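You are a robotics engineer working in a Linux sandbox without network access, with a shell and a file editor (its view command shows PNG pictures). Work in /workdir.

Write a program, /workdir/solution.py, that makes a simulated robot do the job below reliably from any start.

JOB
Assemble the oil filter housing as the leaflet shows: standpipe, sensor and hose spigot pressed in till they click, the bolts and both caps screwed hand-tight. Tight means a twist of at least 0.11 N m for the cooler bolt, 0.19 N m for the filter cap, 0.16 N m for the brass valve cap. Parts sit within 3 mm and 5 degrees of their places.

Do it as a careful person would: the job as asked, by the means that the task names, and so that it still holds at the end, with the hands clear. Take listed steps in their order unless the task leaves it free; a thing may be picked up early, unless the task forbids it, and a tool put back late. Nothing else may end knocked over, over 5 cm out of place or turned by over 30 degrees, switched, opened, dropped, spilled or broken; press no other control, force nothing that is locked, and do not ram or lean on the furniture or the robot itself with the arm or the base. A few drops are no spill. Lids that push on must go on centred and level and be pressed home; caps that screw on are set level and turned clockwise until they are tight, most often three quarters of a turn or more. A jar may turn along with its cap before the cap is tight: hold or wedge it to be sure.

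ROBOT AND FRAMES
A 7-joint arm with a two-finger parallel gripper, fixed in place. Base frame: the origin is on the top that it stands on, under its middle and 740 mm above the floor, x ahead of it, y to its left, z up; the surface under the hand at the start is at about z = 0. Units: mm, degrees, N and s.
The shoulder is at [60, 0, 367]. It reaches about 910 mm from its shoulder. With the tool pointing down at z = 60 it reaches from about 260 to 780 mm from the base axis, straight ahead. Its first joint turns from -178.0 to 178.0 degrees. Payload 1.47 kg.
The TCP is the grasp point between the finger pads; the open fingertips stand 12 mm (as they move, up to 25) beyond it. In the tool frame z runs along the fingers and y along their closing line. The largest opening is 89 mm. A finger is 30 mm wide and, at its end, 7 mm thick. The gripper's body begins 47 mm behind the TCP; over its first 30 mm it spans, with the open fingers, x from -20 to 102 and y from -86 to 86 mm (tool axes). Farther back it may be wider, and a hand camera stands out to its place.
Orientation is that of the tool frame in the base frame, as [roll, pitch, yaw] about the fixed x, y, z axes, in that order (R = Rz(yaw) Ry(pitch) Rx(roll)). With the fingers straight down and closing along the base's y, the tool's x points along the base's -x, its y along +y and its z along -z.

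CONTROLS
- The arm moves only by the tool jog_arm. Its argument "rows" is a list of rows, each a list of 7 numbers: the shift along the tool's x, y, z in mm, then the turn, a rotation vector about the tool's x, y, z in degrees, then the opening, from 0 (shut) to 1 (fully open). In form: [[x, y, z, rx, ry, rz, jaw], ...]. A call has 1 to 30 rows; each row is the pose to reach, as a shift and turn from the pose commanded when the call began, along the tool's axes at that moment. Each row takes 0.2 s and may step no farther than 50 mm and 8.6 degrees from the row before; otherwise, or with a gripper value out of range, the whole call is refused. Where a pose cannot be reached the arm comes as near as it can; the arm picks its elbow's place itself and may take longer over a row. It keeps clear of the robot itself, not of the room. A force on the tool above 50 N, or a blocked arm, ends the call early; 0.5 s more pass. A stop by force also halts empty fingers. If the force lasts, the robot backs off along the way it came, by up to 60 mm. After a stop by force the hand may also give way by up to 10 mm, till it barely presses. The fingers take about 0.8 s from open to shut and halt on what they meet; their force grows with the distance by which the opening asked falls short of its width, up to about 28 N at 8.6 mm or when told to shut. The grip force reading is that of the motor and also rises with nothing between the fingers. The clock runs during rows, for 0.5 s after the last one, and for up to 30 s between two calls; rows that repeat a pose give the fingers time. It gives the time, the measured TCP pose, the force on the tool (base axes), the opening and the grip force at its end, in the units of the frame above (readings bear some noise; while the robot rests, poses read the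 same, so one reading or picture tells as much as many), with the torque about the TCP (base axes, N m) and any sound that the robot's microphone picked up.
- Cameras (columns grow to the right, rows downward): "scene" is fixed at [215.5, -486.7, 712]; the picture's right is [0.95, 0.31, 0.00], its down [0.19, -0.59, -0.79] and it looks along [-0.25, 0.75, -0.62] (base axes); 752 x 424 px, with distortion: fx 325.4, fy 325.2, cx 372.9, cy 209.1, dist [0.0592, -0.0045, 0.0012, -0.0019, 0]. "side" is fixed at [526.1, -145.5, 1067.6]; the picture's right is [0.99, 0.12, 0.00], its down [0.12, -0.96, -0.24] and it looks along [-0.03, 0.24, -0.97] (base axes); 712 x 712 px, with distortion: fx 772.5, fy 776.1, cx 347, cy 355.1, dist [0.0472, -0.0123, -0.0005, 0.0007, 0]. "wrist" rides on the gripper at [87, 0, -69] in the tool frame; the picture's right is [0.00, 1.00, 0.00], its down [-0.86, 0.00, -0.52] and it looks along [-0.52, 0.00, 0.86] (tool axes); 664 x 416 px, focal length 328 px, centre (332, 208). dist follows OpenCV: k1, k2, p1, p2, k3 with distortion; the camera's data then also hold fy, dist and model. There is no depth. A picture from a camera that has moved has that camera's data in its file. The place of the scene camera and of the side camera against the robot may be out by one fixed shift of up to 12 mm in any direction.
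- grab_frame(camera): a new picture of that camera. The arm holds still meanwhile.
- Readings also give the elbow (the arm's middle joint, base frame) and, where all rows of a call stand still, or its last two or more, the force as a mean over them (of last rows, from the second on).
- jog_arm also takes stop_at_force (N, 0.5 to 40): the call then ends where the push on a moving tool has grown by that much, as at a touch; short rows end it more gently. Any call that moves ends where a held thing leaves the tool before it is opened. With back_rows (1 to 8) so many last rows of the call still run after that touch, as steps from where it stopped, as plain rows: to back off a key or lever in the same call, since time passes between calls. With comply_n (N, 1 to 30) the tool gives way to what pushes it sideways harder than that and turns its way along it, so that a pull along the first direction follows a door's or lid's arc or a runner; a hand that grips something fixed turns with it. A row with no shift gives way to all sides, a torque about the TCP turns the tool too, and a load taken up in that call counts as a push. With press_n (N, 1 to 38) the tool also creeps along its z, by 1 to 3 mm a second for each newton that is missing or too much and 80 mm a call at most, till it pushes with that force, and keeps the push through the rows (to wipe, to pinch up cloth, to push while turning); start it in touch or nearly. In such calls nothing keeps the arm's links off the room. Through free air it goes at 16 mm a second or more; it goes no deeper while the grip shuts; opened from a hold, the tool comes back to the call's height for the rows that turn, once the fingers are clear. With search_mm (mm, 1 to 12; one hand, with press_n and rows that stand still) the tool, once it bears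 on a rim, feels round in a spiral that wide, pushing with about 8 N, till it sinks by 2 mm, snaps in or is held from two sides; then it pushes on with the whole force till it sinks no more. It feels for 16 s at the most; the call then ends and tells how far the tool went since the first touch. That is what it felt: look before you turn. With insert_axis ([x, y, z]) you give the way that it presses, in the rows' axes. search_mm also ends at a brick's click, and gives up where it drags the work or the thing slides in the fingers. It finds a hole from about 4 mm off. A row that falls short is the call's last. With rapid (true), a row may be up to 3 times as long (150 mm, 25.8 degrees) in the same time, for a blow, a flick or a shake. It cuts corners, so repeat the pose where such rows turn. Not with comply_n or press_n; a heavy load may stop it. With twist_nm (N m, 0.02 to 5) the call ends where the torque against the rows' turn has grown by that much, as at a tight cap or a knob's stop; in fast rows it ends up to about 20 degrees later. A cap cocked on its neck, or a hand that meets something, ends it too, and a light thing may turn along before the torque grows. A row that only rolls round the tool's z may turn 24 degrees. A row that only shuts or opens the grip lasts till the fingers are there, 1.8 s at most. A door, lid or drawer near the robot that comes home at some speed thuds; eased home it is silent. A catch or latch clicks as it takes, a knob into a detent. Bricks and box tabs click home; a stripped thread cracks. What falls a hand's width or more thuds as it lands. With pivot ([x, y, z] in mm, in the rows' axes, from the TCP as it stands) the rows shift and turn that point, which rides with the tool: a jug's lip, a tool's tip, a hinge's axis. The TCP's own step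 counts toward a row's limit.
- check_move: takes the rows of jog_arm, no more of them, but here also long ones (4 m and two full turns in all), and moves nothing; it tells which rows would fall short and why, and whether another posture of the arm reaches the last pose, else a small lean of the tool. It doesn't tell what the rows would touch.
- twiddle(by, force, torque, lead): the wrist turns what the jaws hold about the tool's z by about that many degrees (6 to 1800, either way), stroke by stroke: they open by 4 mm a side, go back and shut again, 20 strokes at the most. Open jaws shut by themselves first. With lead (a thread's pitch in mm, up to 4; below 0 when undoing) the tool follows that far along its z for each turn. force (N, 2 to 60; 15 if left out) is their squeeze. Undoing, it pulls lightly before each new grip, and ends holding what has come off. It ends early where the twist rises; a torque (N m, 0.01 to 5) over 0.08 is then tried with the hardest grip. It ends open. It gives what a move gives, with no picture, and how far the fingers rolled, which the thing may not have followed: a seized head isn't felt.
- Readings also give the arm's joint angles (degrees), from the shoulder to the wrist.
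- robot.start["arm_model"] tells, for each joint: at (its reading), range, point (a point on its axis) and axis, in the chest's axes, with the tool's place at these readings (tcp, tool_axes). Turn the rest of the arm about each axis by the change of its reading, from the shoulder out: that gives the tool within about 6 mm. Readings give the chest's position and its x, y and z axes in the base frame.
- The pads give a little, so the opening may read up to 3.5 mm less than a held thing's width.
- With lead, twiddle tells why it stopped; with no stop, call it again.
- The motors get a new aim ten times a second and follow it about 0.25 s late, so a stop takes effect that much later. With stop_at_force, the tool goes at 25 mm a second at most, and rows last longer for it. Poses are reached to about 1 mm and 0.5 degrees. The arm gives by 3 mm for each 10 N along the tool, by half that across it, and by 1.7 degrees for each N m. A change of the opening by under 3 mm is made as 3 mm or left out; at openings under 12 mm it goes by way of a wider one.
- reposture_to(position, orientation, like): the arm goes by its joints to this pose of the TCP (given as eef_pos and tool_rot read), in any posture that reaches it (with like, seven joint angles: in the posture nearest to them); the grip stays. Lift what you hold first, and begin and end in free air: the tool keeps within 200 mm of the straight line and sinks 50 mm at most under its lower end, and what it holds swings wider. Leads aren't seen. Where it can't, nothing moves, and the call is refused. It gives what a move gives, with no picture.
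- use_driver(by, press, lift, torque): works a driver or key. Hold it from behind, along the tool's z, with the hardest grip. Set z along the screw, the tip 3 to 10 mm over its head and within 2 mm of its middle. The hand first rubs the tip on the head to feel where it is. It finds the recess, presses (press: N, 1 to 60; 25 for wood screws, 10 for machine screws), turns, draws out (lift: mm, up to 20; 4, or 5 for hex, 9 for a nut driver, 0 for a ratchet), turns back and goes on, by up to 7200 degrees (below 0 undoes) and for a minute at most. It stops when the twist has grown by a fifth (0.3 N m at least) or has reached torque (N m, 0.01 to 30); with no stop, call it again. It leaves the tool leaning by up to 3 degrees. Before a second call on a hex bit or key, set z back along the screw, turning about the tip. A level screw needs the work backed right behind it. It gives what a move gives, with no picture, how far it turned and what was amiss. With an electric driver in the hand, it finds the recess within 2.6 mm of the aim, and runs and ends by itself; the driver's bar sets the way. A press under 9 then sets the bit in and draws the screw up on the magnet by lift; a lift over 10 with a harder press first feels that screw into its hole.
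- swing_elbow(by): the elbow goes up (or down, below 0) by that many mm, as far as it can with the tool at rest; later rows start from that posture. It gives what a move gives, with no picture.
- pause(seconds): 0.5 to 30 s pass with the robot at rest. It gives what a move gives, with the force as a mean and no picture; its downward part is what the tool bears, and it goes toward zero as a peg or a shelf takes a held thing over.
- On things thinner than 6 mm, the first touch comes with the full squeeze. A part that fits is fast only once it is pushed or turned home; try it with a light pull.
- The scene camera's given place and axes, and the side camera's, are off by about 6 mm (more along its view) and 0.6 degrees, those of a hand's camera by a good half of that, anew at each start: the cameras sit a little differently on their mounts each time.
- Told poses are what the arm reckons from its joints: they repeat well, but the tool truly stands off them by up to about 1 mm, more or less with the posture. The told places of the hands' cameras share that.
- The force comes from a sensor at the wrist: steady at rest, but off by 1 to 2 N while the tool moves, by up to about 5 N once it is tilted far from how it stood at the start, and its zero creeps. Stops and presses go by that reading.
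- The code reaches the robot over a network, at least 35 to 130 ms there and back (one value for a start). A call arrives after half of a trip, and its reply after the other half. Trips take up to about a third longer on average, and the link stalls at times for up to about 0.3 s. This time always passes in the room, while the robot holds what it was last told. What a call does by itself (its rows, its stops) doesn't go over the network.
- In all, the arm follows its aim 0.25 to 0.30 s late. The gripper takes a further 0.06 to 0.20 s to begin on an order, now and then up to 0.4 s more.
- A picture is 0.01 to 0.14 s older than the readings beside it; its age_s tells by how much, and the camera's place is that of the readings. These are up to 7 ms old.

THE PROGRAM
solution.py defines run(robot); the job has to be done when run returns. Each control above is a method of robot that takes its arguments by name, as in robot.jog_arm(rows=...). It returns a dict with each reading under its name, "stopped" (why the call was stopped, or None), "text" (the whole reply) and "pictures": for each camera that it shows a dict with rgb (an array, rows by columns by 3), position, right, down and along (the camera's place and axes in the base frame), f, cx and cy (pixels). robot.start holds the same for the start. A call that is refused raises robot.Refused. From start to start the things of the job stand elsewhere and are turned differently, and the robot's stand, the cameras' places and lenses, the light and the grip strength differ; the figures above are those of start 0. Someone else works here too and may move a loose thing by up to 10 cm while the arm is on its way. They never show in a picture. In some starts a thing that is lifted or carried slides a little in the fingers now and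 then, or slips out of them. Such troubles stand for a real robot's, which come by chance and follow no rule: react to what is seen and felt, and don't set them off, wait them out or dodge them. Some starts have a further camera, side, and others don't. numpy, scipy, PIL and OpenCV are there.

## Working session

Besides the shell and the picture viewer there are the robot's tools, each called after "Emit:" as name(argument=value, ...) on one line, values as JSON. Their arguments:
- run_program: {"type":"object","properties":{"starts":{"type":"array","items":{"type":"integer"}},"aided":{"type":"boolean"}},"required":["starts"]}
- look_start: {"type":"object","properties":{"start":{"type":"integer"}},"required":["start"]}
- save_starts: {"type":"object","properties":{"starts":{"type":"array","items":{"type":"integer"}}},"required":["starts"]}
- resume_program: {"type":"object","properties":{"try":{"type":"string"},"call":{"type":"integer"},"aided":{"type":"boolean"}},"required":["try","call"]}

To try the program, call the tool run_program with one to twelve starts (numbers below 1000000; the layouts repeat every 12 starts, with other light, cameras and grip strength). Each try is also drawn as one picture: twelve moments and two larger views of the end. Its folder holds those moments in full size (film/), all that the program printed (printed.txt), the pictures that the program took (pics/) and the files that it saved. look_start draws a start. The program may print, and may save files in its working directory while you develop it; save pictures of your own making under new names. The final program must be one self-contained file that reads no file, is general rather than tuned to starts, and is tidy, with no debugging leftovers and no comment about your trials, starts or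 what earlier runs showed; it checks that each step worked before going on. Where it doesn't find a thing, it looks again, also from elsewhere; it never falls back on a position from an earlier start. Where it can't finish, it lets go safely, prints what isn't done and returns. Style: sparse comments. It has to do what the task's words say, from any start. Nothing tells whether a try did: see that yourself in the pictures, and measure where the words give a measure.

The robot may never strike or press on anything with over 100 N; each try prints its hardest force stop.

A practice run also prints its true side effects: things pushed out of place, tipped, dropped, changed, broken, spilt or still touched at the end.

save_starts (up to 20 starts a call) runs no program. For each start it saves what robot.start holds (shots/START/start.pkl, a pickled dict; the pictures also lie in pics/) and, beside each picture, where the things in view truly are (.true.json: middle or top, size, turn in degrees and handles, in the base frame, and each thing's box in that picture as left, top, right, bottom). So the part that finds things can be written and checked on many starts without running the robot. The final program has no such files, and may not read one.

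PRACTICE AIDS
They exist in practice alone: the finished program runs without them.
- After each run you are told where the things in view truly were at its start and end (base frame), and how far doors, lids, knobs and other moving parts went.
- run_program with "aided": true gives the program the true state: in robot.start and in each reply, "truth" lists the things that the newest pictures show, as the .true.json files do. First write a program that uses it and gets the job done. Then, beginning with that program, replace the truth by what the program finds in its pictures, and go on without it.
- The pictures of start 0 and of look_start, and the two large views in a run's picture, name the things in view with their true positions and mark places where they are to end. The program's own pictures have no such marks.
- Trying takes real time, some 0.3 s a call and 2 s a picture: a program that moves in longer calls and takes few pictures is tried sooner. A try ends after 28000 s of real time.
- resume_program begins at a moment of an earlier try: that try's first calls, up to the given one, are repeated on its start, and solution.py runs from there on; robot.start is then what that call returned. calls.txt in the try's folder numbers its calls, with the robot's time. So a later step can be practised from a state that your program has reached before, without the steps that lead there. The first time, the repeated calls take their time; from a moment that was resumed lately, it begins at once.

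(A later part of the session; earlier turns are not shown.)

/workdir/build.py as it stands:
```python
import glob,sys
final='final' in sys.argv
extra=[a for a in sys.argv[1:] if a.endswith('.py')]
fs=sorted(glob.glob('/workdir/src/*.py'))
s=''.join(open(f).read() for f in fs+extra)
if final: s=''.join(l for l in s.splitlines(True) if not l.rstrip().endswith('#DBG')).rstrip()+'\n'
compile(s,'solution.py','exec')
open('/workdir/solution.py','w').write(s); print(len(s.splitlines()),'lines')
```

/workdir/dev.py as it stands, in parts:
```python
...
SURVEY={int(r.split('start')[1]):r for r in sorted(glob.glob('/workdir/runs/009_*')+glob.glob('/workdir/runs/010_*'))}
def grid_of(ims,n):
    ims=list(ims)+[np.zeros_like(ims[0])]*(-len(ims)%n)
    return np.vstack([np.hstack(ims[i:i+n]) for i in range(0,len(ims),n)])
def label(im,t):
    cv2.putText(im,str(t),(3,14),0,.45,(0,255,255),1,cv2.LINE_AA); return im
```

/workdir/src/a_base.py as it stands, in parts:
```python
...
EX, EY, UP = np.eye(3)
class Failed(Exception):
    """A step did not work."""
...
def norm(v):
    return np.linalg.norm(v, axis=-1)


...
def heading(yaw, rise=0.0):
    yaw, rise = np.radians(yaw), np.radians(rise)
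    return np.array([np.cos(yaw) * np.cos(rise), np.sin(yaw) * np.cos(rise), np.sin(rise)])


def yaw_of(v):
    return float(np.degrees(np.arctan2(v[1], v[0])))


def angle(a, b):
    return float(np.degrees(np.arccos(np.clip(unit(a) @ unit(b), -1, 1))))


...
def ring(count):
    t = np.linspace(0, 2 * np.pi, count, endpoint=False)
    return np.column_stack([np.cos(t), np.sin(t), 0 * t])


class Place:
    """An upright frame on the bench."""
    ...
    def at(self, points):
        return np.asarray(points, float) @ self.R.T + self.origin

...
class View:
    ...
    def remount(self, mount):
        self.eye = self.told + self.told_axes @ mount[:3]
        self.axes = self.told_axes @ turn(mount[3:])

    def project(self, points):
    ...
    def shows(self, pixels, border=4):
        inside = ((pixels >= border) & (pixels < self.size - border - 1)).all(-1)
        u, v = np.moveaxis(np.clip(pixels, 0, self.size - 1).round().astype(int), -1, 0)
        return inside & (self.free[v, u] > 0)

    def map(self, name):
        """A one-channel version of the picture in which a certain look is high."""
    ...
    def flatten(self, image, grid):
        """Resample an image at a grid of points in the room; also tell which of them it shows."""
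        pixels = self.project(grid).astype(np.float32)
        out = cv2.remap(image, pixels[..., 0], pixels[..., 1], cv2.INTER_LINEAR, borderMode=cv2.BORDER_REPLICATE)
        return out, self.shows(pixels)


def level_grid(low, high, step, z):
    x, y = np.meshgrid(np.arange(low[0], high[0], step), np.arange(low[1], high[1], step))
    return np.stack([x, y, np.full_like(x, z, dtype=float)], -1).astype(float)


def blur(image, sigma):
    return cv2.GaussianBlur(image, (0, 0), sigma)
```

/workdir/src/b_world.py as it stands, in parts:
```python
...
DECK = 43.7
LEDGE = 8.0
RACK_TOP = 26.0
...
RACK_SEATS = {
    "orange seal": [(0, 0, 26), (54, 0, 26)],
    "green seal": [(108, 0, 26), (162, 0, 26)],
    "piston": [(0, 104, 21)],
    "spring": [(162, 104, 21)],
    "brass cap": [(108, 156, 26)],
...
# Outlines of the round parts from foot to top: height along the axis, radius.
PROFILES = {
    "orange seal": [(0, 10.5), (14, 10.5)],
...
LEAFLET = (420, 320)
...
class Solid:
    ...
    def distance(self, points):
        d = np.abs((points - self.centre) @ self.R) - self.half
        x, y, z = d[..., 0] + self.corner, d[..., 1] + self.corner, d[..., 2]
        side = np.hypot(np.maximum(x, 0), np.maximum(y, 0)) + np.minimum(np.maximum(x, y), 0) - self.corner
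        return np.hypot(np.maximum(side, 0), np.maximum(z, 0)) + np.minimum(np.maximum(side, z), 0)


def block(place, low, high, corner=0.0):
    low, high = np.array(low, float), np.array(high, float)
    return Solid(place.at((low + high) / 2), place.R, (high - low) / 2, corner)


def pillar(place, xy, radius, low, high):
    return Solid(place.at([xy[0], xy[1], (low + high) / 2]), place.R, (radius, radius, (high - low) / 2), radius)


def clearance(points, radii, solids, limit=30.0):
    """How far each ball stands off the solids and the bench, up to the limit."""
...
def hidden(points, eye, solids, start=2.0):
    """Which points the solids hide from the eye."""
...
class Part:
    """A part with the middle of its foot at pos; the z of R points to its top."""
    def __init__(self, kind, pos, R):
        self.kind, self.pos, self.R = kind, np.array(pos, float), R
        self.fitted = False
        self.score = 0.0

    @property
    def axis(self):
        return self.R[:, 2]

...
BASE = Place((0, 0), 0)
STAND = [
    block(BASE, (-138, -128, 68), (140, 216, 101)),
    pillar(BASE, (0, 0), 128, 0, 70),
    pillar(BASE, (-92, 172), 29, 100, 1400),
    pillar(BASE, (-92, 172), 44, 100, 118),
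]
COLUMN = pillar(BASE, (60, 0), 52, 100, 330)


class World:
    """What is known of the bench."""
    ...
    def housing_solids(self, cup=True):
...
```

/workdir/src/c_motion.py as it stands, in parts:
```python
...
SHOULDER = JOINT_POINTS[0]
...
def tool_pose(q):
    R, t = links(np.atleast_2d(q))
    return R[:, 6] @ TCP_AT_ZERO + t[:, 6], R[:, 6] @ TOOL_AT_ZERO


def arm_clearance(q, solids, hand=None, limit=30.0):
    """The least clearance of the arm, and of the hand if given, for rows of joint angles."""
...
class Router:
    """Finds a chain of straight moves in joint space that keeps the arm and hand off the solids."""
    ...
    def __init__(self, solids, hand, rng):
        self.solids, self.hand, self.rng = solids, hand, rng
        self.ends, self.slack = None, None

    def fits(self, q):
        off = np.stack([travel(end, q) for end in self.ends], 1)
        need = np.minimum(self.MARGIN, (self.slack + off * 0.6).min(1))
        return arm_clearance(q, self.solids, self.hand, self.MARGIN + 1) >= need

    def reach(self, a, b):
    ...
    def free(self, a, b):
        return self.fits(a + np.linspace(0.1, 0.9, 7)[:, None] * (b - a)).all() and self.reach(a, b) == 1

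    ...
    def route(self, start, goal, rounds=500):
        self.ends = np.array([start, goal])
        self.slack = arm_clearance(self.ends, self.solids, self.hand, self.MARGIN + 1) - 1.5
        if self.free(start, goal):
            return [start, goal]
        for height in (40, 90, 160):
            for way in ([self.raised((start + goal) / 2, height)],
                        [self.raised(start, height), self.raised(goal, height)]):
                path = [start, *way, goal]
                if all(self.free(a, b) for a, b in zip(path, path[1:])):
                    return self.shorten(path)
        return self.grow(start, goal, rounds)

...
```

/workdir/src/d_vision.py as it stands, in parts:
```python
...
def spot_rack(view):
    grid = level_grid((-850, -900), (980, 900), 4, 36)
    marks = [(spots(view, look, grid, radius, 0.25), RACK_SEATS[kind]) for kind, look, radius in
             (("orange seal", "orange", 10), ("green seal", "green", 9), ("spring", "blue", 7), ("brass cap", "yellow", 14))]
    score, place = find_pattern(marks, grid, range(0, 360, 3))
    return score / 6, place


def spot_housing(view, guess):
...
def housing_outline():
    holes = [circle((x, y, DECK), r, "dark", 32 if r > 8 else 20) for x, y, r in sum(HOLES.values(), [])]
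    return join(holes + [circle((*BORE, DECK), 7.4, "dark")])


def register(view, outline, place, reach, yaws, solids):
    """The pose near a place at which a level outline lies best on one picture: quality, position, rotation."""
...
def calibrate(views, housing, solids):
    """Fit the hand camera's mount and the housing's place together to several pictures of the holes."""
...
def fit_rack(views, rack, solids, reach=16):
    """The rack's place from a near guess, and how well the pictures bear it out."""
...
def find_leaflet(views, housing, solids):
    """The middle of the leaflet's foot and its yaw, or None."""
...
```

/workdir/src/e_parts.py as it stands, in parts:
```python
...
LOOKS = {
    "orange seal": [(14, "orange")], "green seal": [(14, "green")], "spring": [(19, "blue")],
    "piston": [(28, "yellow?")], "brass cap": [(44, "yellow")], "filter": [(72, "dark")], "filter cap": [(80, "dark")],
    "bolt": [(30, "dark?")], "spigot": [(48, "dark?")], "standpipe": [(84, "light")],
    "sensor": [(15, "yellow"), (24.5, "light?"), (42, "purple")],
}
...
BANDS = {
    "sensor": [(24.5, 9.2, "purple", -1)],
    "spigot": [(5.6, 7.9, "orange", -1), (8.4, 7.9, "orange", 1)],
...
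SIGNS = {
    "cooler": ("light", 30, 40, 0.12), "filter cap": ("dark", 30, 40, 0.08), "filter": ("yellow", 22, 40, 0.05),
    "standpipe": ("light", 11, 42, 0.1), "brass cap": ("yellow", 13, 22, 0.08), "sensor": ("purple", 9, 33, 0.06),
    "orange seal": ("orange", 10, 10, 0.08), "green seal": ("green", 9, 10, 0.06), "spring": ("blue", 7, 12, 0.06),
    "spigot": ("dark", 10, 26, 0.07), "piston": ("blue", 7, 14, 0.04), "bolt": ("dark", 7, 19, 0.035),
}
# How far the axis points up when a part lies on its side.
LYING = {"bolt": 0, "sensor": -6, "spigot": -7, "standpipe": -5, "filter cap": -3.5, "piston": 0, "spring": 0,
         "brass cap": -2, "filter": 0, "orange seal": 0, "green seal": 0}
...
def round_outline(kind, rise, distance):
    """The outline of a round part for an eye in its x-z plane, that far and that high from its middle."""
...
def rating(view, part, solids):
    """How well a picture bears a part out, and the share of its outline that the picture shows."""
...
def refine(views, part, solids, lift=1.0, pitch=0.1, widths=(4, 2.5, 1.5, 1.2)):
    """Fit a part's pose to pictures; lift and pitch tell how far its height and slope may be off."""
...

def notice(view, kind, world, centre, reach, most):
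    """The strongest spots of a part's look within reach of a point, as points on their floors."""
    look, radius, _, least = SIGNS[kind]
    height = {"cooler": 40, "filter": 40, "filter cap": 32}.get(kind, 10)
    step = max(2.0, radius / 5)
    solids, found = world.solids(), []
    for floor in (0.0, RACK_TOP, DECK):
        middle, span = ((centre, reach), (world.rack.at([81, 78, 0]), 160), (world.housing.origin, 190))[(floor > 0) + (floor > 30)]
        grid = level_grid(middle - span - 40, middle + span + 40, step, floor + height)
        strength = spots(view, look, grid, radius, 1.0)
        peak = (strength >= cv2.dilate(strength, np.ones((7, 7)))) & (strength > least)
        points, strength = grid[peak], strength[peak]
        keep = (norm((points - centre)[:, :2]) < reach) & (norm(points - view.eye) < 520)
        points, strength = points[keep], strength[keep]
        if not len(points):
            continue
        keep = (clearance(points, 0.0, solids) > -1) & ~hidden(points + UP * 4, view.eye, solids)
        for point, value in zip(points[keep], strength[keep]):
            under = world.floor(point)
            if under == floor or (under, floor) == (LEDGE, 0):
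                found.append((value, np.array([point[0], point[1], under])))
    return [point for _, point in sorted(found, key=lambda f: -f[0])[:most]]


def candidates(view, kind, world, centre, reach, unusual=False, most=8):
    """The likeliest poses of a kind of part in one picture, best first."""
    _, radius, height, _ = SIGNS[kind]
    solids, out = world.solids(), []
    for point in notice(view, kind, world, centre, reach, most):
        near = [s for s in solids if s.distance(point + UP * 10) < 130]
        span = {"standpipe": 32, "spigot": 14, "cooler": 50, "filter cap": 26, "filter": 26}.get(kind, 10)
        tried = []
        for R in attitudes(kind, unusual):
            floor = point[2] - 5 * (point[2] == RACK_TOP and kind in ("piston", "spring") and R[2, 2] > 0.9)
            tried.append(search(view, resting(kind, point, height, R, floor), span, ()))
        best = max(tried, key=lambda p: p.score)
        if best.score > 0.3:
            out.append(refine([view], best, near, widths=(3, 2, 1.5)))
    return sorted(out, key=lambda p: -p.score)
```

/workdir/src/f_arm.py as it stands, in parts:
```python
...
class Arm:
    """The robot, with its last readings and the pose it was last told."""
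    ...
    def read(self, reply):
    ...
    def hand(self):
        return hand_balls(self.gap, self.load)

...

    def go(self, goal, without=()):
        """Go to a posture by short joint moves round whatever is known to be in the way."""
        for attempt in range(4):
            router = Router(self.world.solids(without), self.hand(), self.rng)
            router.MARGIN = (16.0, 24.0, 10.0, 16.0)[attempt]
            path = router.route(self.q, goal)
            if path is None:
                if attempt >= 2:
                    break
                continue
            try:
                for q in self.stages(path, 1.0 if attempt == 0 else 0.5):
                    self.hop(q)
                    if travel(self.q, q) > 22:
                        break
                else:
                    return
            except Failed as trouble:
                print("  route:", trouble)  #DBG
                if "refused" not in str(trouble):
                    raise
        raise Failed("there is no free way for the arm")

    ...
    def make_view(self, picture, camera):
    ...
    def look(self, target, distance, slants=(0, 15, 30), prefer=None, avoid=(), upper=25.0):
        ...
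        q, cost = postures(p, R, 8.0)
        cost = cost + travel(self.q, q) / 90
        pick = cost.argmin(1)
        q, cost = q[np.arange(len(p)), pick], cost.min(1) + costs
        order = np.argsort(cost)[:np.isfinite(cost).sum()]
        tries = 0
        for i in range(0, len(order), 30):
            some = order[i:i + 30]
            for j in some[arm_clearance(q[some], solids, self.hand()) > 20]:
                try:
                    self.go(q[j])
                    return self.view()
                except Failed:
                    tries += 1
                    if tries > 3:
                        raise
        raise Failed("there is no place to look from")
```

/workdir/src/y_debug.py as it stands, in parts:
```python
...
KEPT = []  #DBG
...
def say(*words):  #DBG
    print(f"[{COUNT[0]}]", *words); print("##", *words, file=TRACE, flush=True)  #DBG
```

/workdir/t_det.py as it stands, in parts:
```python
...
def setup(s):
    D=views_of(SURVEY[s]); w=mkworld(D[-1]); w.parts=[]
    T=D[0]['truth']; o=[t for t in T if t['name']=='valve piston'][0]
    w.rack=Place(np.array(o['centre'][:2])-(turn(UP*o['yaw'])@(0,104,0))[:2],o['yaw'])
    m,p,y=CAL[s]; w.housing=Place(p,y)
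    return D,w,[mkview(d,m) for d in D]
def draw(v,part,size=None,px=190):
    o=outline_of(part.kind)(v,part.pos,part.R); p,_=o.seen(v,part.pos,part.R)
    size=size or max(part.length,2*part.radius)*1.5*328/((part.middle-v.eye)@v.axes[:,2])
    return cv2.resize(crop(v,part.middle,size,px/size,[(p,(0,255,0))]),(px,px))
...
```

```bash
cd /workdir && python3 - <<'E'
import re
s=open('src/b_world.py').read()
def rep(k,v):
    global s
    a=s.index('PROFILES = {'); i=s.index(f'    "{k}": [',a); j=s.index('\n',i)
    s=s[:i]+f'    "{k}": {v},'+s[j:]
rep('bolt','[(0, 2.7), (1, 3.7), (18.8, 3.7), (18.8, 8.2), (20, 8.2), (20, 7.6), (30, 7.2)]')
rep('sensor','[(0, 4.3), (1.2, 5.4), (14.3, 5.4), (14.3, 11), (23.8, 11), (23.8, 9.1), (42, 8.5)]')
rep('spigot','[(0, 6.2), (1, 7.3), (13.7, 7.6), (13.7, 12.8), (17, 12.8), (17, 9), (48, 9)]')
rep('standpipe','[(0, 5.5), (1.2, 6.9), (10, 7), (10, 15), (14.3, 15), (14.3, 10.1), (75, 10.1), (84, 6.3)]')
rep('filter cap','[(0, 28.3), (10.5, 28.3), (10.5, 32.5), (14.7, 32.5), (14.7, 29.6), (63.3, 28.8), (67.3, 23.6),\n                   (67.3, 17.5), (80, 17.3)]')
s=s.replace('''        self.fitted = False
        self.score = 0.0
''','''        self.fitted = False
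        self.score = 0.0
        self.views = []
''')
s=s.replace('''COLUMN = pillar(BASE, (60, 0), 52, 100, 330)
''','''COLUMN = pillar(BASE, (60, 0), 52, 100, 330)
HEADROOM = 76.0
BLANKET = block(BASE, (-2000, -2000, -10), (2000, 2000, HEADROOM))
''')
open('src/b_world.py','w').write(s)
s=open('src/e_parts.py').read()
s=s.replace('(15, "yellow"), (24.5, "light?")','(14.3, "yellow"), (23.8, "light?")').replace('(24.5, 9.2, "purple", -1)','(23.8, 9.1, "purple", -1)')
s=s.replace('"standpipe": -5,','"standpipe": -4.5,')
a=s.index('def notice('); b=s.index('def candidates(')
s=s[:a]+'''def notice(view, kind, world, centre, reach, floors, most):
    """The strongest spots of a part's look within reach of a point, as points on their floors."""
    look, radius, _, least = SIGNS[kind]
    height = {"cooler": 40, "filter": 40, "filter cap": 32}.get(kind, 10)
    solids, found = world.solids(), []
    for floor in floors:
        middle, span = {RACK_TOP: (world.rack.at([81, 78, 0]), 160), DECK: (world.housing.origin, 190)}.get(floor, (centre, reach))
        grid = level_grid(middle - span - 40, middle + span + 40, radius / 3, floor + height)
        image, seen = view.flatten(view.map(look), grid)
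        image = blur(image, 2.4)
        xx, yy, xy = (cv2.Sobel(image, cv2.CV_32F, *order) * 2.9 for order in ((2, 0), (0, 2), (1, 1)))
        strength = np.sqrt(np.maximum(0, xx * yy - xy * xy)) * np.where(xx < 0, 1.0, 0.6 * (kind == "bolt")) * seen
        peak = (strength >= cv2.dilate(strength, np.ones((7, 7)))) & (strength > least)
        points, strength = grid[peak], strength[peak]
        keep = (norm((points - centre)[:, :2]) < reach) & (norm(points - view.eye) < 500)
        points, strength = points[keep], strength[keep]
        if not len(points):
            continue
        keep = (clearance(points, 0.0, solids) > min(radius * 0.4, height - 9)) & ~hidden(points + UP * 4, view.eye, solids)
        for point, value in zip(points[keep], strength[keep]):
            under = world.floor(point)
            if under == floor or (under, floor) == (LEDGE, 0):
                found.append((value, np.array([point[0], point[1], under])))
    return [point for _, point in sorted(found, key=lambda f: -f[0])[:most]]


'''+s[b:]
s=s.replace('''    for point in notice(view, kind, world, centre, reach, most):''','''    floors = (0, RACK_TOP, DECK) if unusual else (0, RACK_TOP) if kind in RACK_SEATS else (0,)
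    for point in notice(view, kind, world, centre, reach, floors, 14 if kind == "bolt" else 5):''')
s=s.replace("unusual=False, most=8):","unusual=False):")
s=s.replace('''        span = {"standpipe": 32,''','''        span = {"standpipe": 38,''')
open('src/e_parts.py','w').write(s)
s=open('src/f_arm.py').read()
s=s.replace('''    def go(self, goal, without=()):''','''    def go(self, goal):''').replace("Router(self.world.solids(without), self.hand(), self.rng)","Router(self.world.solids(), self.hand(), self.rng)")
s=s.replace("some[arm_clearance(q[some], solids, self.hand()) > 20]","some[arm_clearance(q[some], solids + [BLANKET], self.hand()) > 12]")
open('src/f_arm.py','w').write(s)
s=open('src/c_motion.py').read()
s=s.replace('''        return arm_clearance(q, self.solids, self.hand, self.MARGIN + 1) >= need
''','''        return (arm_clearance(q, self.solids, self.hand, self.MARGIN + 1) >= need) & (
            self.lowest(q) >= np.minimum(HEADROOM + 4, (self.low + off * 0.6).min(1)))

    def lowest(self, q):
        p, R = tool_pose(q)
        return (R[:, 2] @ self.hand[:, :3].T - self.hand[:, 3]).min(1) + p[:, 2]
''')
s=s.replace("self.ends, self.slack = None, None","self.ends = self.slack = self.low = None")
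s=s.replace('''        if self.free(start, goal):
            return [start, goal]
''','''        self.low = self.lowest(self.ends) - 3
        if self.free(start, goal):
            return [start, goal]
''')
open('src/c_motion.py','w').write(s)
E
cat > src/g_find.py <<'E'


# ---------------------------------------------------------------- looking for things

NEEDED = {"cooler": 1, "filter cap": 1, "filter": 1, "standpipe": 1, "brass cap": 1, "sensor": 1, "orange seal": 2,
          "green seal": 2, "spring": 1, "spigot": 1, "piston": 1, "bolt": 4}


class Scout:
    """Keeps the world's picture of the bench up to date."""

    def __init__(self, arm, world):
        self.arm, self.world = arm, world

    def look(self, *arguments, **options):
        return self.arm.look(*arguments, **options)

    def find_station(self):
        """Find the rack, the housing and the leaflet, and calibrate the hand camera."""
        arm, world = self.arm, self.world
        views = []
        for rack in self.rack_guesses():
            world.rack, world.housing = rack, Place(rack.at([-160, 85, 0]), rack.yaw)
            try:
                views = [self.look(world.housing.at([60, 0, 30]), 420, upper=120)]
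            except Failed:
                continue
            score, housing = spot_housing(views[0], world.housing)
            if score > 0.7:
                break
        else:
            raise Failed("the housing was not found")
        quality, pos, R = register(views[0], housing_outline(), housing, 8, (0, -2, 2), [])
        world.housing = housing = Place(pos[:2], yaw_of(R[:, 0]))
        views.append(self.look(housing.at([-60, 115, 10]), 430, (30, 15, 45), upper=120,
                               prefer=lambda axes: 2 * (1 - abs(axes[:, 0] @ housing.R[:, 0]))))
        world.leaflet = find_leaflet(views, housing, world.housing_solids() + STAND)
        close = []
        for slants in ((0, 15, 30), (35, 25, 15), (35, 25, 15), (35, 25, 15), (10, 25, 0)):
            close.append(self.look(housing.at([-15, -20, DECK]), 225, slants, avoid=close,
                                   prefer=lambda axes: sum(2 * max(0, axes[:, 0] @ v.axes[:, 0]) ** 2 for v in close)))
        arm.mount, world.housing = calibrate(close, housing, world.housing_solids()[-1:])
        views += close + [self.look(world.rack.at([81, 78, RACK_TOP]), 270)]
        for view in views:
            view.remount(arm.mount)
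        quality, world.rack = fit_rack(views, world.rack, world.housing_solids() + STAND, 40)
        say("station", world.housing.origin, world.housing.yaw, "rack", round(quality, 2))  #DBG
        return views

    def rack_guesses(self):
        """Where the rack may be: first by the fixed cameras, then by a look round with the hand."""
        pictures = self.arm.robot.start["pictures"]
        for camera in sorted(pictures):
            score, place = spot_rack(self.arm.make_view(pictures[camera], camera))
            if score > 0.7:
                yield place
        for bearing in (0, 45, 90, -45, -90):
            self.world.rack = self.world.housing = None
            try:
                views = [self.look(heading(bearing) * 520, 620, (15, 30), upper=120), self.arm.view("scene")]
            except Failed:
                continue
            for view in views:
                score, place = spot_rack(view)
                if score > 0.6:
                    yield place

    def missing(self, kinds):
        return [k for k in kinds if sum(p.kind == k for p in self.world.parts) < NEEDED[k]]

    def weigh(self, part, views):
        """Fit a part to the nearest of the pictures that should show it."""
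        solids = [s for s in self.world.solids() if s.distance(part.middle) < 250]
        views = sorted(views, key=lambda v: norm(v.eye - part.middle))
        views = [v for v in views if norm(v.eye - part.middle) < 480 and v.shows(v.project(part.middle), -20)
                 and rating(v, part, solids)[1] > 0.55][:5]
        lying = abs(part.axis[2]) < 0.7
        spread = max([angle(a.eye - part.middle, b.eye - part.middle) for a in views for b in views] + [0])
        found = refine(views, part, solids, 2.5 if spread > 25 else 0.7, 9 if lying and spread > 25 else 0.1) if views else part
        found.views = views
        found.score *= self.plausible(found)
        return found

    def plausible(self, part):
        """Whether a part could lie there: in nothing else and on something."""
        balls = part.balls()
        fixed = self.world.solids(cup=False)
        room = clearance(balls[:, :3] @ part.R.T + part.pos, balls[:, 3], fixed)
        return (-7.0 if part.kind in ("piston", "spring") else -3.5) < room.min() < 4.5

    def examine(self, part, views=(), count=2):
        """Look at a part from near, from across its axis if it lies, and fit it again."""
        across = np.cross(UP, part.axis)
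        views = list(views)
        for _ in range(count):
            near = [v for v in views if norm(v.eye - part.middle) < 300]
            view = self.look(part.middle, 205, (25, 10, 38), avoid=near, upper=part.radius + 3,
                             prefer=lambda axes: 2.5 * (abs(across @ across) * 0.42 - abs(axes[:, 2] @ across)))
            views.append(view)
        return views

    def survey(self, kinds, views, centre=None, reach=640, unusual=False):
        """Look over the bench until all parts of these kinds are known. Tells whether they are."""
        world = self.world
        cells, worth = self.cells(centre, reach)
        centre = world.housing.origin if centre is None else centre
        views, done, leads, doubtful = list(views), 0, [], []
        for _ in range(45):
            for view in views[done:]:
                worth *= np.where(self.covered(view, cells), 0.12, 1.0)
                for kind in self.missing(kinds):
                    leads += self.at_seats(view, kind) + candidates(view, kind, world, centre, reach, unusual)
                    leads = self.sift(leads, views, kind)
            done = len(views)
            leads = [p for p in leads if p.kind in self.missing(kinds) and self.plausible(p)
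                     and all(p.kind != d.kind or norm(p.middle - d.middle) > 10 for d in doubtful)]
            if not self.missing(kinds):
                return True
            best = max(leads, key=lambda p: p.score, default=None)
            density = np.exp(-(norm(cells[:, None] - cells) / 110) ** 2) @ worth * np.sqrt(worth)
            if best is not None and best.score > min(0.72, 0.5 + density.max() / 25):
                leads.remove(best)
                try:
                    close = self.examine(best)
                except Failed:
                    close = []
                views += close
                found = self.weigh(best, close or views)
                say("examined", found.kind, round(best.score, 2), round(found.score, 2), found.middle)  #DBG
                (world.parts if found.score > 0.72 else doubtful).append(found)
            elif density.max() > 0.12:
                target = cells[density.argmax()]
                worth[norm(cells - target) < 40] *= 0.3
                try:
                    views.append(self.look(target, min(330, 200 + reach / 2), upper=3))
                except Failed:
                    worth[norm(cells - target) < 70] = 0
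            else:
                break
        for part in sorted(doubtful, key=lambda p: -p.score):
            if part.score > 0.58 and self.missing([part.kind]) and self.plausible(part):
                world.parts.append(part)
        return not self.missing(kinds)

    def at_seats(self, view, kind):
        seats = [Part(kind, self.world.rack.at(seat), np.eye(3)) for seat in RACK_SEATS.get(kind, ())]
        solids = self.world.solids()
        return [refine([view], p, solids) for p in seats if norm(view.eye - p.pos) < 400 and view.shows(view.project(p.pos))]

    def sift(self, leads, views, kind):
        """Weigh the new leads of a kind against all pictures, and take the sure ones as found."""
        keep = [p for p in leads if p.kind != kind]
        for part in sorted((p for p in leads if p.kind == kind), key=lambda p: -p.score):
            if part.score < 0.5 or any(p.kind == kind and norm(p.middle - part.middle) < 4 and p.axis @ part.axis > 0.9 for p in keep):
                continue
            if not part.views:
                part = self.weigh(part, views)
            if part.score > (0.8 if len(part.views) > 1 else 0.88) and self.missing([kind]):
                say("found", kind, round(part.score, 2), len(part.views), part.middle)  #DBG
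                self.world.parts.append(part)
            elif part.score > 0.5:
                keep.append(part)
        return keep

    def cells(self, centre, reach):
        """Points where a part could lie, and how much each is worth a look."""
        world = self.world
        if centre is None:
            local = level_grid((-570, -360), (541, 361), 30, 0).reshape(-1, 3)
            cells, spread = world.housing.at(local), norm(local / (470, 290, 1))
        else:
            cells = level_grid(centre - reach, centre + reach + 1, 25, 0).reshape(-1, 3)
            spread = norm((cells - centre)[:, :2]) / reach * 1.25
        cells[:, 2] = [world.floor(c) + 10 for c in cells]
        keep = (clearance(cells, 0.0, world.solids()) > 4) & (spread < 1.35) & (norm(cells - SHOULDER) < 1050)
        if world.leaflet is not None:
            x, y, _ = world.leaflet.local(cells).T
            keep &= (y < 0) | (np.abs(x) > LEAFLET[0] / 2)
        return cells[keep], np.exp(-spread[keep] ** 4)

    def covered(self, view, cells):
        around = cells[:, None] + ring(4) * 14
        seen = view.shows(view.project(around), 12).all(1) & (norm(cells - view.eye) < 430)
        if seen.any():
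            solids = self.world.solids()
            inside = clearance(around[seen], 0.0, solids) < 2
            seen[seen] = (~hidden(around[seen], view.eye, solids) | inside).all(1)
        return seen
E
cat > x_find.py <<'E'
NAMES={'cooler bolt':'bolt','white standpipe':'standpipe','oil pressure sensor':'sensor','filter cap':'filter cap','oil filter':'filter','new oil cooler':'cooler','large orange seal':'orange seal','small green seal':'green seal','valve piston':'piston','valve spring':'spring','brass valve cap':'brass cap'}
def run(robot):
    world=World(); arm=Arm(robot,world); scout=Scout(arm,world)
    t0=time.process_time()
    views=scout.find_station()
    ok=scout.survey(list(NEEDED),views)
    say('ok',ok,scout.missing(NEEDED),'views',len(KEPT),'cpu',round(time.process_time()-t0))
    arm.view()
    T=robot.start['truth']
    say([(p.kind,round(min(norm(p.middle-t['centre']) for t in T if NAMES.get(t['name'])==p.kind))) for p in world.parts if p.kind!='spigot'])
E
python3 build.py x_find.py
```

```text
1615 lines
```

Emit:
run_program(starts=[16,19], aided=true)

```text
start 16: the program ran to its end; ended at 116 s after 71 calls; force stops 0; side effects: none; picture: runs/011_start16/film.png
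truly, at the start (base frame, mm): large orange seal middle [596.0, 158.0, 33.0], turned -6.0 degrees; small green seal middle [703.0, 147.0, 33.0], turned -6.0 degrees; small green seal middle [757.0, 141.0, 33.0], turned -6.0 degrees; large orange seal middle [650.0, 153.0, 33.0], turned -6.0 degrees; new oil cooler middle [236.0, 376.0, 24.0], turned -12.0 degrees; oil filter middle [371.0, 359.0, 36.0], turned -16.0 degrees; valve piston middle [607.0, 262.0, 35.0], turned -6.0 degrees; valve spring middle [768.0, 244.0, 31.0], turned -6.0 degrees; cooler bolt middle [480.0, 293.0, 17.0], turned 145.0 degrees; cooler bolt middle [570.0, -13.0, 9.0], turned 88.0 degrees; cooler bolt middle [660.0, 441.0, 9.0], turned -30.0 degrees; cooler bolt middle [836.0, 230.0, 9.0], turned -107.0 degrees; white standpipe middle [608.0, 59.0, 13.0], turned 91.0 degrees; filter cap middle [297.0, 92.0, 31.0], turned 30.0 degrees; brass valve cap middle [720.0, 302.0, 48.0], turned -6.0 degrees; oil pressure sensor middle [442.0, 312.0, 11.0], turned 43.0 degrees
truly, at the end (base frame, mm): large orange seal middle [596.0, 158.0, 33.0], turned -6.0 degrees; small green seal middle [703.0, 147.0, 33.0], turned -6.0 degrees; small green seal middle [757.0, 141.0, 33.0], turned -6.0 degrees; large orange seal middle [650.0, 153.0, 33.0], turned -6.0 degrees; new oil cooler middle [236.0, 376.0, 24.0], turned -12.0 degrees; oil filter middle [371.0, 359.0, 36.0], turned -16.0 degrees; valve piston middle [607.0, 262.0, 35.0], turned -6.0 degrees; valve spring middle [768.0, 244.0, 31.0], turned -6.0 degrees; cooler bolt middle [480.0, 293.0, 17.0], turned 145.0 degrees; cooler bolt middle [570.0, -13.0, 9.0], turned 88.0 degrees; cooler bolt middle [660.0, 441.0, 9.0], turned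 -30.0 degrees; cooler bolt middle [836.0, 230.0, 9.0], turned -107.0 degrees; white standpipe middle [608.0, 59.0, 13.0], turned 91.0 degrees; filter cap middle [297.0, 92.0, 31.0], turned 30.0 degrees; brass valve cap middle [720.0, 302.0, 48.0], turned -6.0 degrees; oil pressure sensor middle [442.0, 312.0, 11.0], turned 43.0 degrees
leaflet score 0.68
[21] calibration [ 0.89 -2.99 -2.08 -0.12  0.37 -0.19  5.41  0.27 -0.09  0.28] 5 0.26 0.14
[21] calibration [ 0.64 -3.09 -2.07 -0.14  0.43 -0.21 -0.02  0.02 -0.11  0.04] 5 0.26 0.14
[23] station [454.82 234.4    0.  ] 0.10538542814343721 rack 1.0
[23] found filter cap 0.87 3 [296.52  90.97  30.83]
[23] found standpipe 0.85 3 [607.5   58.64  13.14]
[23] found brass cap 0.86 4 [719.53 301.73  46.05]
[23] found sensor 0.84 5 [441.89 311.61  11.14]
[23] found orange seal 0.9 5 [595.66 158.38  33.72]
[23] found orange seal 0.9 4 [649.37 152.24  33.5 ]
[23] found green seal 0.9 2 [703.15 146.7   33.22]
[23] found spigot 0.86 5 [594.31 356.53  11.42]
[23] found cooler 0.85 2 [235.25 373.51  25.32]
[23] found bolt 0.92 2 [570.9  -14.21   8.03]
[23] found green seal 0.9 1 [756.83 140.73  33.08]
[28] examined spring 0.85 0.87 [767.45 244.45  28.62]
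[28] found bolt 0.88 2 [835.79 230.18   7.14]
[28] found bolt 0.9 2 [658.76 440.16   8.22]
[33] examined filter 0.75 0.73 [370.33 357.98  36.21]
[37] examined bolt 0.73 0.76 [479.09 292.18  15.57]
[70] ok False ['piston'] views 25 cpu 28
[71] [('filter cap', 1), ('standpipe', 1), ('brass cap', 2), ('sensor', 0), ('orange seal', 1), ('orange seal', 1), ('green seal', 0), ('cooler', 3), ('bolt', 2), ('green seal', 0), ('spring', 2), ('bolt', 2), ('bolt', 2), ('filter', 1), ('bolt', 2)]

start 19: the program ran to its end; ended at 184 s after 108 calls; force stops 0; side effects: none; picture: runs/011_start19/film.png
truly, at the start (base frame, mm): large orange seal middle [576.0, 100.0, 33.0], turned 0.0 degrees; small green seal middle [684.0, 100.0, 33.0], turned 0.0 degrees; small green seal middle [738.0, 100.0, 33.0], turned 0.0 degrees; large orange seal middle [630.0, 100.0, 33.0], turned 0.0 degrees; new oil cooler middle [290.0, -49.0, 24.0], turned 89.0 degrees; oil filter middle [118.0, 305.0, 36.0], turned 154.0 degrees; valve piston middle [576.0, 204.0, 35.0], turned 0.0 degrees; valve spring middle [738.0, 204.0, 31.0], turned 0.0 degrees; cooler bolt middle [640.0, -69.0, 9.0], turned 106.0 degrees; cooler bolt middle [683.0, 383.0, 9.0], turned -29.0 degrees; cooler bolt middle [522.0, 135.0, 7.0], turned 14.0 degrees; cooler bolt middle [504.0, 178.0, 11.0], turned -10.0 degrees; white standpipe middle [823.0, 192.0, 13.0], turned -31.0 degrees; filter cap middle [5.0, 394.0, 31.0], turned 11.0 degrees; brass valve cap middle [684.0, 256.0, 48.0], turned 0.0 degrees; oil pressure sensor middle [469.0, 265.0, 11.0], turned 106.0 degrees
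truly, at the end (base frame, mm): large orange seal middle [576.0, 100.0, 33.0], turned 0.0 degrees; small green seal middle [684.0, 100.0, 33.0], turned 0.0 degrees; small green seal middle [738.0, 100.0, 33.0], turned 0.0 degrees; large orange seal middle [630.0, 100.0, 33.0], turned 0.0 degrees; new oil cooler middle [290.0, -49.0, 24.0], turned 89.0 degrees; oil filter middle [118.0, 305.0, 36.0], turned 154.0 degrees; valve piston middle [576.0, 204.0, 35.0], turned 0.0 degrees; valve spring middle [738.0, 204.0, 31.0], turned 0.0 degrees; cooler bolt middle [640.0, -69.0, 9.0], turned 106.0 degrees; cooler bolt middle [683.0, 383.0, 9.0], turned -29.0 degrees; cooler bolt middle [522.0, 135.0, 7.0], turned 14.0 degrees; cooler bolt middle [504.0, 178.0, 11.0], turned -10.0 degrees; white standpipe middle [823.0, 192.0, 13.0], turned -31.0 degrees; filter cap middle [5.0, 394.0, 31.0], turned 11.0 degrees; brass valve cap middle [684.0, 256.0, 48.0], turned 0.0 degrees; oil pressure sensor middle [469.0, 265.0, 11.0], turned 106.0 degrees
leaflet score 0.61
[17] calibration [-1.12 -0.08 -5.06 -0.26  0.56 -0.02  2.56 -3.26 -0.14 -0.05] 5 0.24 0.12
[17] calibration [-1.14 -0.1  -5.06 -0.26  0.56 -0.03 -0.01  0.   -0.14  0.01] 5 0.24 0.11
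[20] station [404.09 184.08   0.  ] -0.1825937448020741 rack 1.0
[20] found brass cap 0.85 2 [682.5  254.36  47.23]
[20] found sensor 0.87 5 [467.71 263.64  11.38]
[20] found orange seal 0.86 5 [574.53  98.57  32.91]
[20] found orange seal 0.89 5 [628.29  98.49  32.68]
[20] found green seal 0.92 1 [736.1   99.05  33.12]
[20] found green seal 0.92 4 [682.3   98.51  32.2 ]
[20] found spigot 0.95 5 [388.46  30.43  11.35]
[20] found bolt 0.84 5 [520.17 134.98   7.11]
[20] found bolt 0.84 5 [501.4  177.71  10.88]
[20] found cooler 0.94 3 [288.53 -50.25  24.25]
[24] examined spring 0.88 0.89 [736.35 202.61  29.22]
[24] found standpipe 0.95 2 [821.43 190.75  12.03]
[28] examined bolt 0.84 0.87 [682.09 382.32   7.8 ]
[35] examined bolt 0.83 0.88 [638.4  -69.46   7.68]
[42] examined filter 0.75 0.9 [118.05 304.3   36.17]
[42] found filter cap 0.93 1 [  4.55 393.9   30.25]
  route: reposture_to was refused: it found no way there; nothing moved
  route: reposture_to was refused: it found no way there; nothing moved
[105] ok False ['piston'] views 27 cpu 41
[106] [('brass cap', 2), ('sensor', 2), ('orange seal', 2), ('orange seal', 2), ('green seal', 2), ('green seal', 2), ('bolt', 2), ('bolt', 3), ('cooler', 2), ('spring', 3), ('standpipe', 2), ('bolt', 2), ('bolt', 2), ('filter', 1), ('filter cap', 1)]
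```

```bash
cd /workdir
cat > /tmp/a.py <<'E'
exec(open('/workdir/t_det.py').read().split("if __name__")[0])
ims=[]
for s in sorted(SURVEY):
    D,w,V=setup(s); p=Part('piston',w.rack.at((0,104,21)),np.eye(3)); sol=w.solids()
    vs=sorted([v for v in V if norm(v.eye-p.pos)<400 and rating(v,p,sol)[1]>.55],key=lambda v:norm(v.eye-p.pos))[:4]
    out=[]
    for v in vs:
        r=[]
        for look in ('yellow?','light?'):
            LOOKS['piston']=[(28,look)]; round_outline.cache_clear()
            f=refine([v],p,sol); r.append(round(f.score,2))
        out.append((r,round(rating(v,p,sol)[1],2)))
        ims.append(label(draw(v,p,px=150),s))
    print(s,out)
cv2.imwrite('v/a.png',grid_of(ims,10))
E
python3 /tmp/a.py
```

```text
12 [([0.47, 0.72], 0.69), ([0.48, 0.68], 0.71), ([0.52, 0.78], 0.55), ([0.44, 0.67], 0.71)]
13 [([0.52, 0.73], 0.68), ([0.46, 0.64], 0.69), ([0.44, 0.58], 0.71), ([0.48, 0.58], 0.68)]
14 [([0.48, 0.64], 0.55), ([0.5, 0.71], 0.7), ([0.52, 0.72], 0.7), ([0.53, 0.82], 0.7)]
15 [([0.46, 0.78], 0.69), ([0.43, 0.75], 0.65), ([0.43, 0.6], 0.69), ([0.43, 0.64], 0.7)]
16 [([0.44, 0.67], 0.68), ([0.42, 0.61], 0.71), ([0.45, 0.64], 0.71), ([0.45, 0.7], 0.68)]
17 [([0.47, 0.83], 0.69), ([0.45, 0.8], 0.69), ([0.47, 0.65], 0.7), ([0.45, 0.77], 0.55)]
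18 [([0.43, 0.6], 0.7), ([0.39, 0.76], 0.55), ([0.4, 0.52], 0.71), ([0.29, 0.52], 0.62)]
19 [([0.44, 0.84], 0.69), ([0.49, 0.77], 0.55), ([0.48, 0.65], 0.68), ([0.46, 0.75], 0.68)]
20 [([0.45, 0.65], 0.7), ([0.44, 0.68], 0.68), ([0.5, 0.77], 0.55), ([0.45, 0.68], 0.71)]
21 [([0.49, 0.7], 0.68), ([0.43, 0.59], 0.68), ([0.5, 0.78], 0.55), ([0.44, 0.56], 0.71)]
22 [([0.52, 0.82], 0.68), ([0.46, 0.69], 0.69), ([0.46, 0.69], 0.7), ([0.52, 0.76], 0.7)]
23 [([0.52, 0.83], 0.69), ([0.5, 0.84], 0.68), ([0.5, 0.75], 0.7), ([0.47, 0.45], 0.55)]
```

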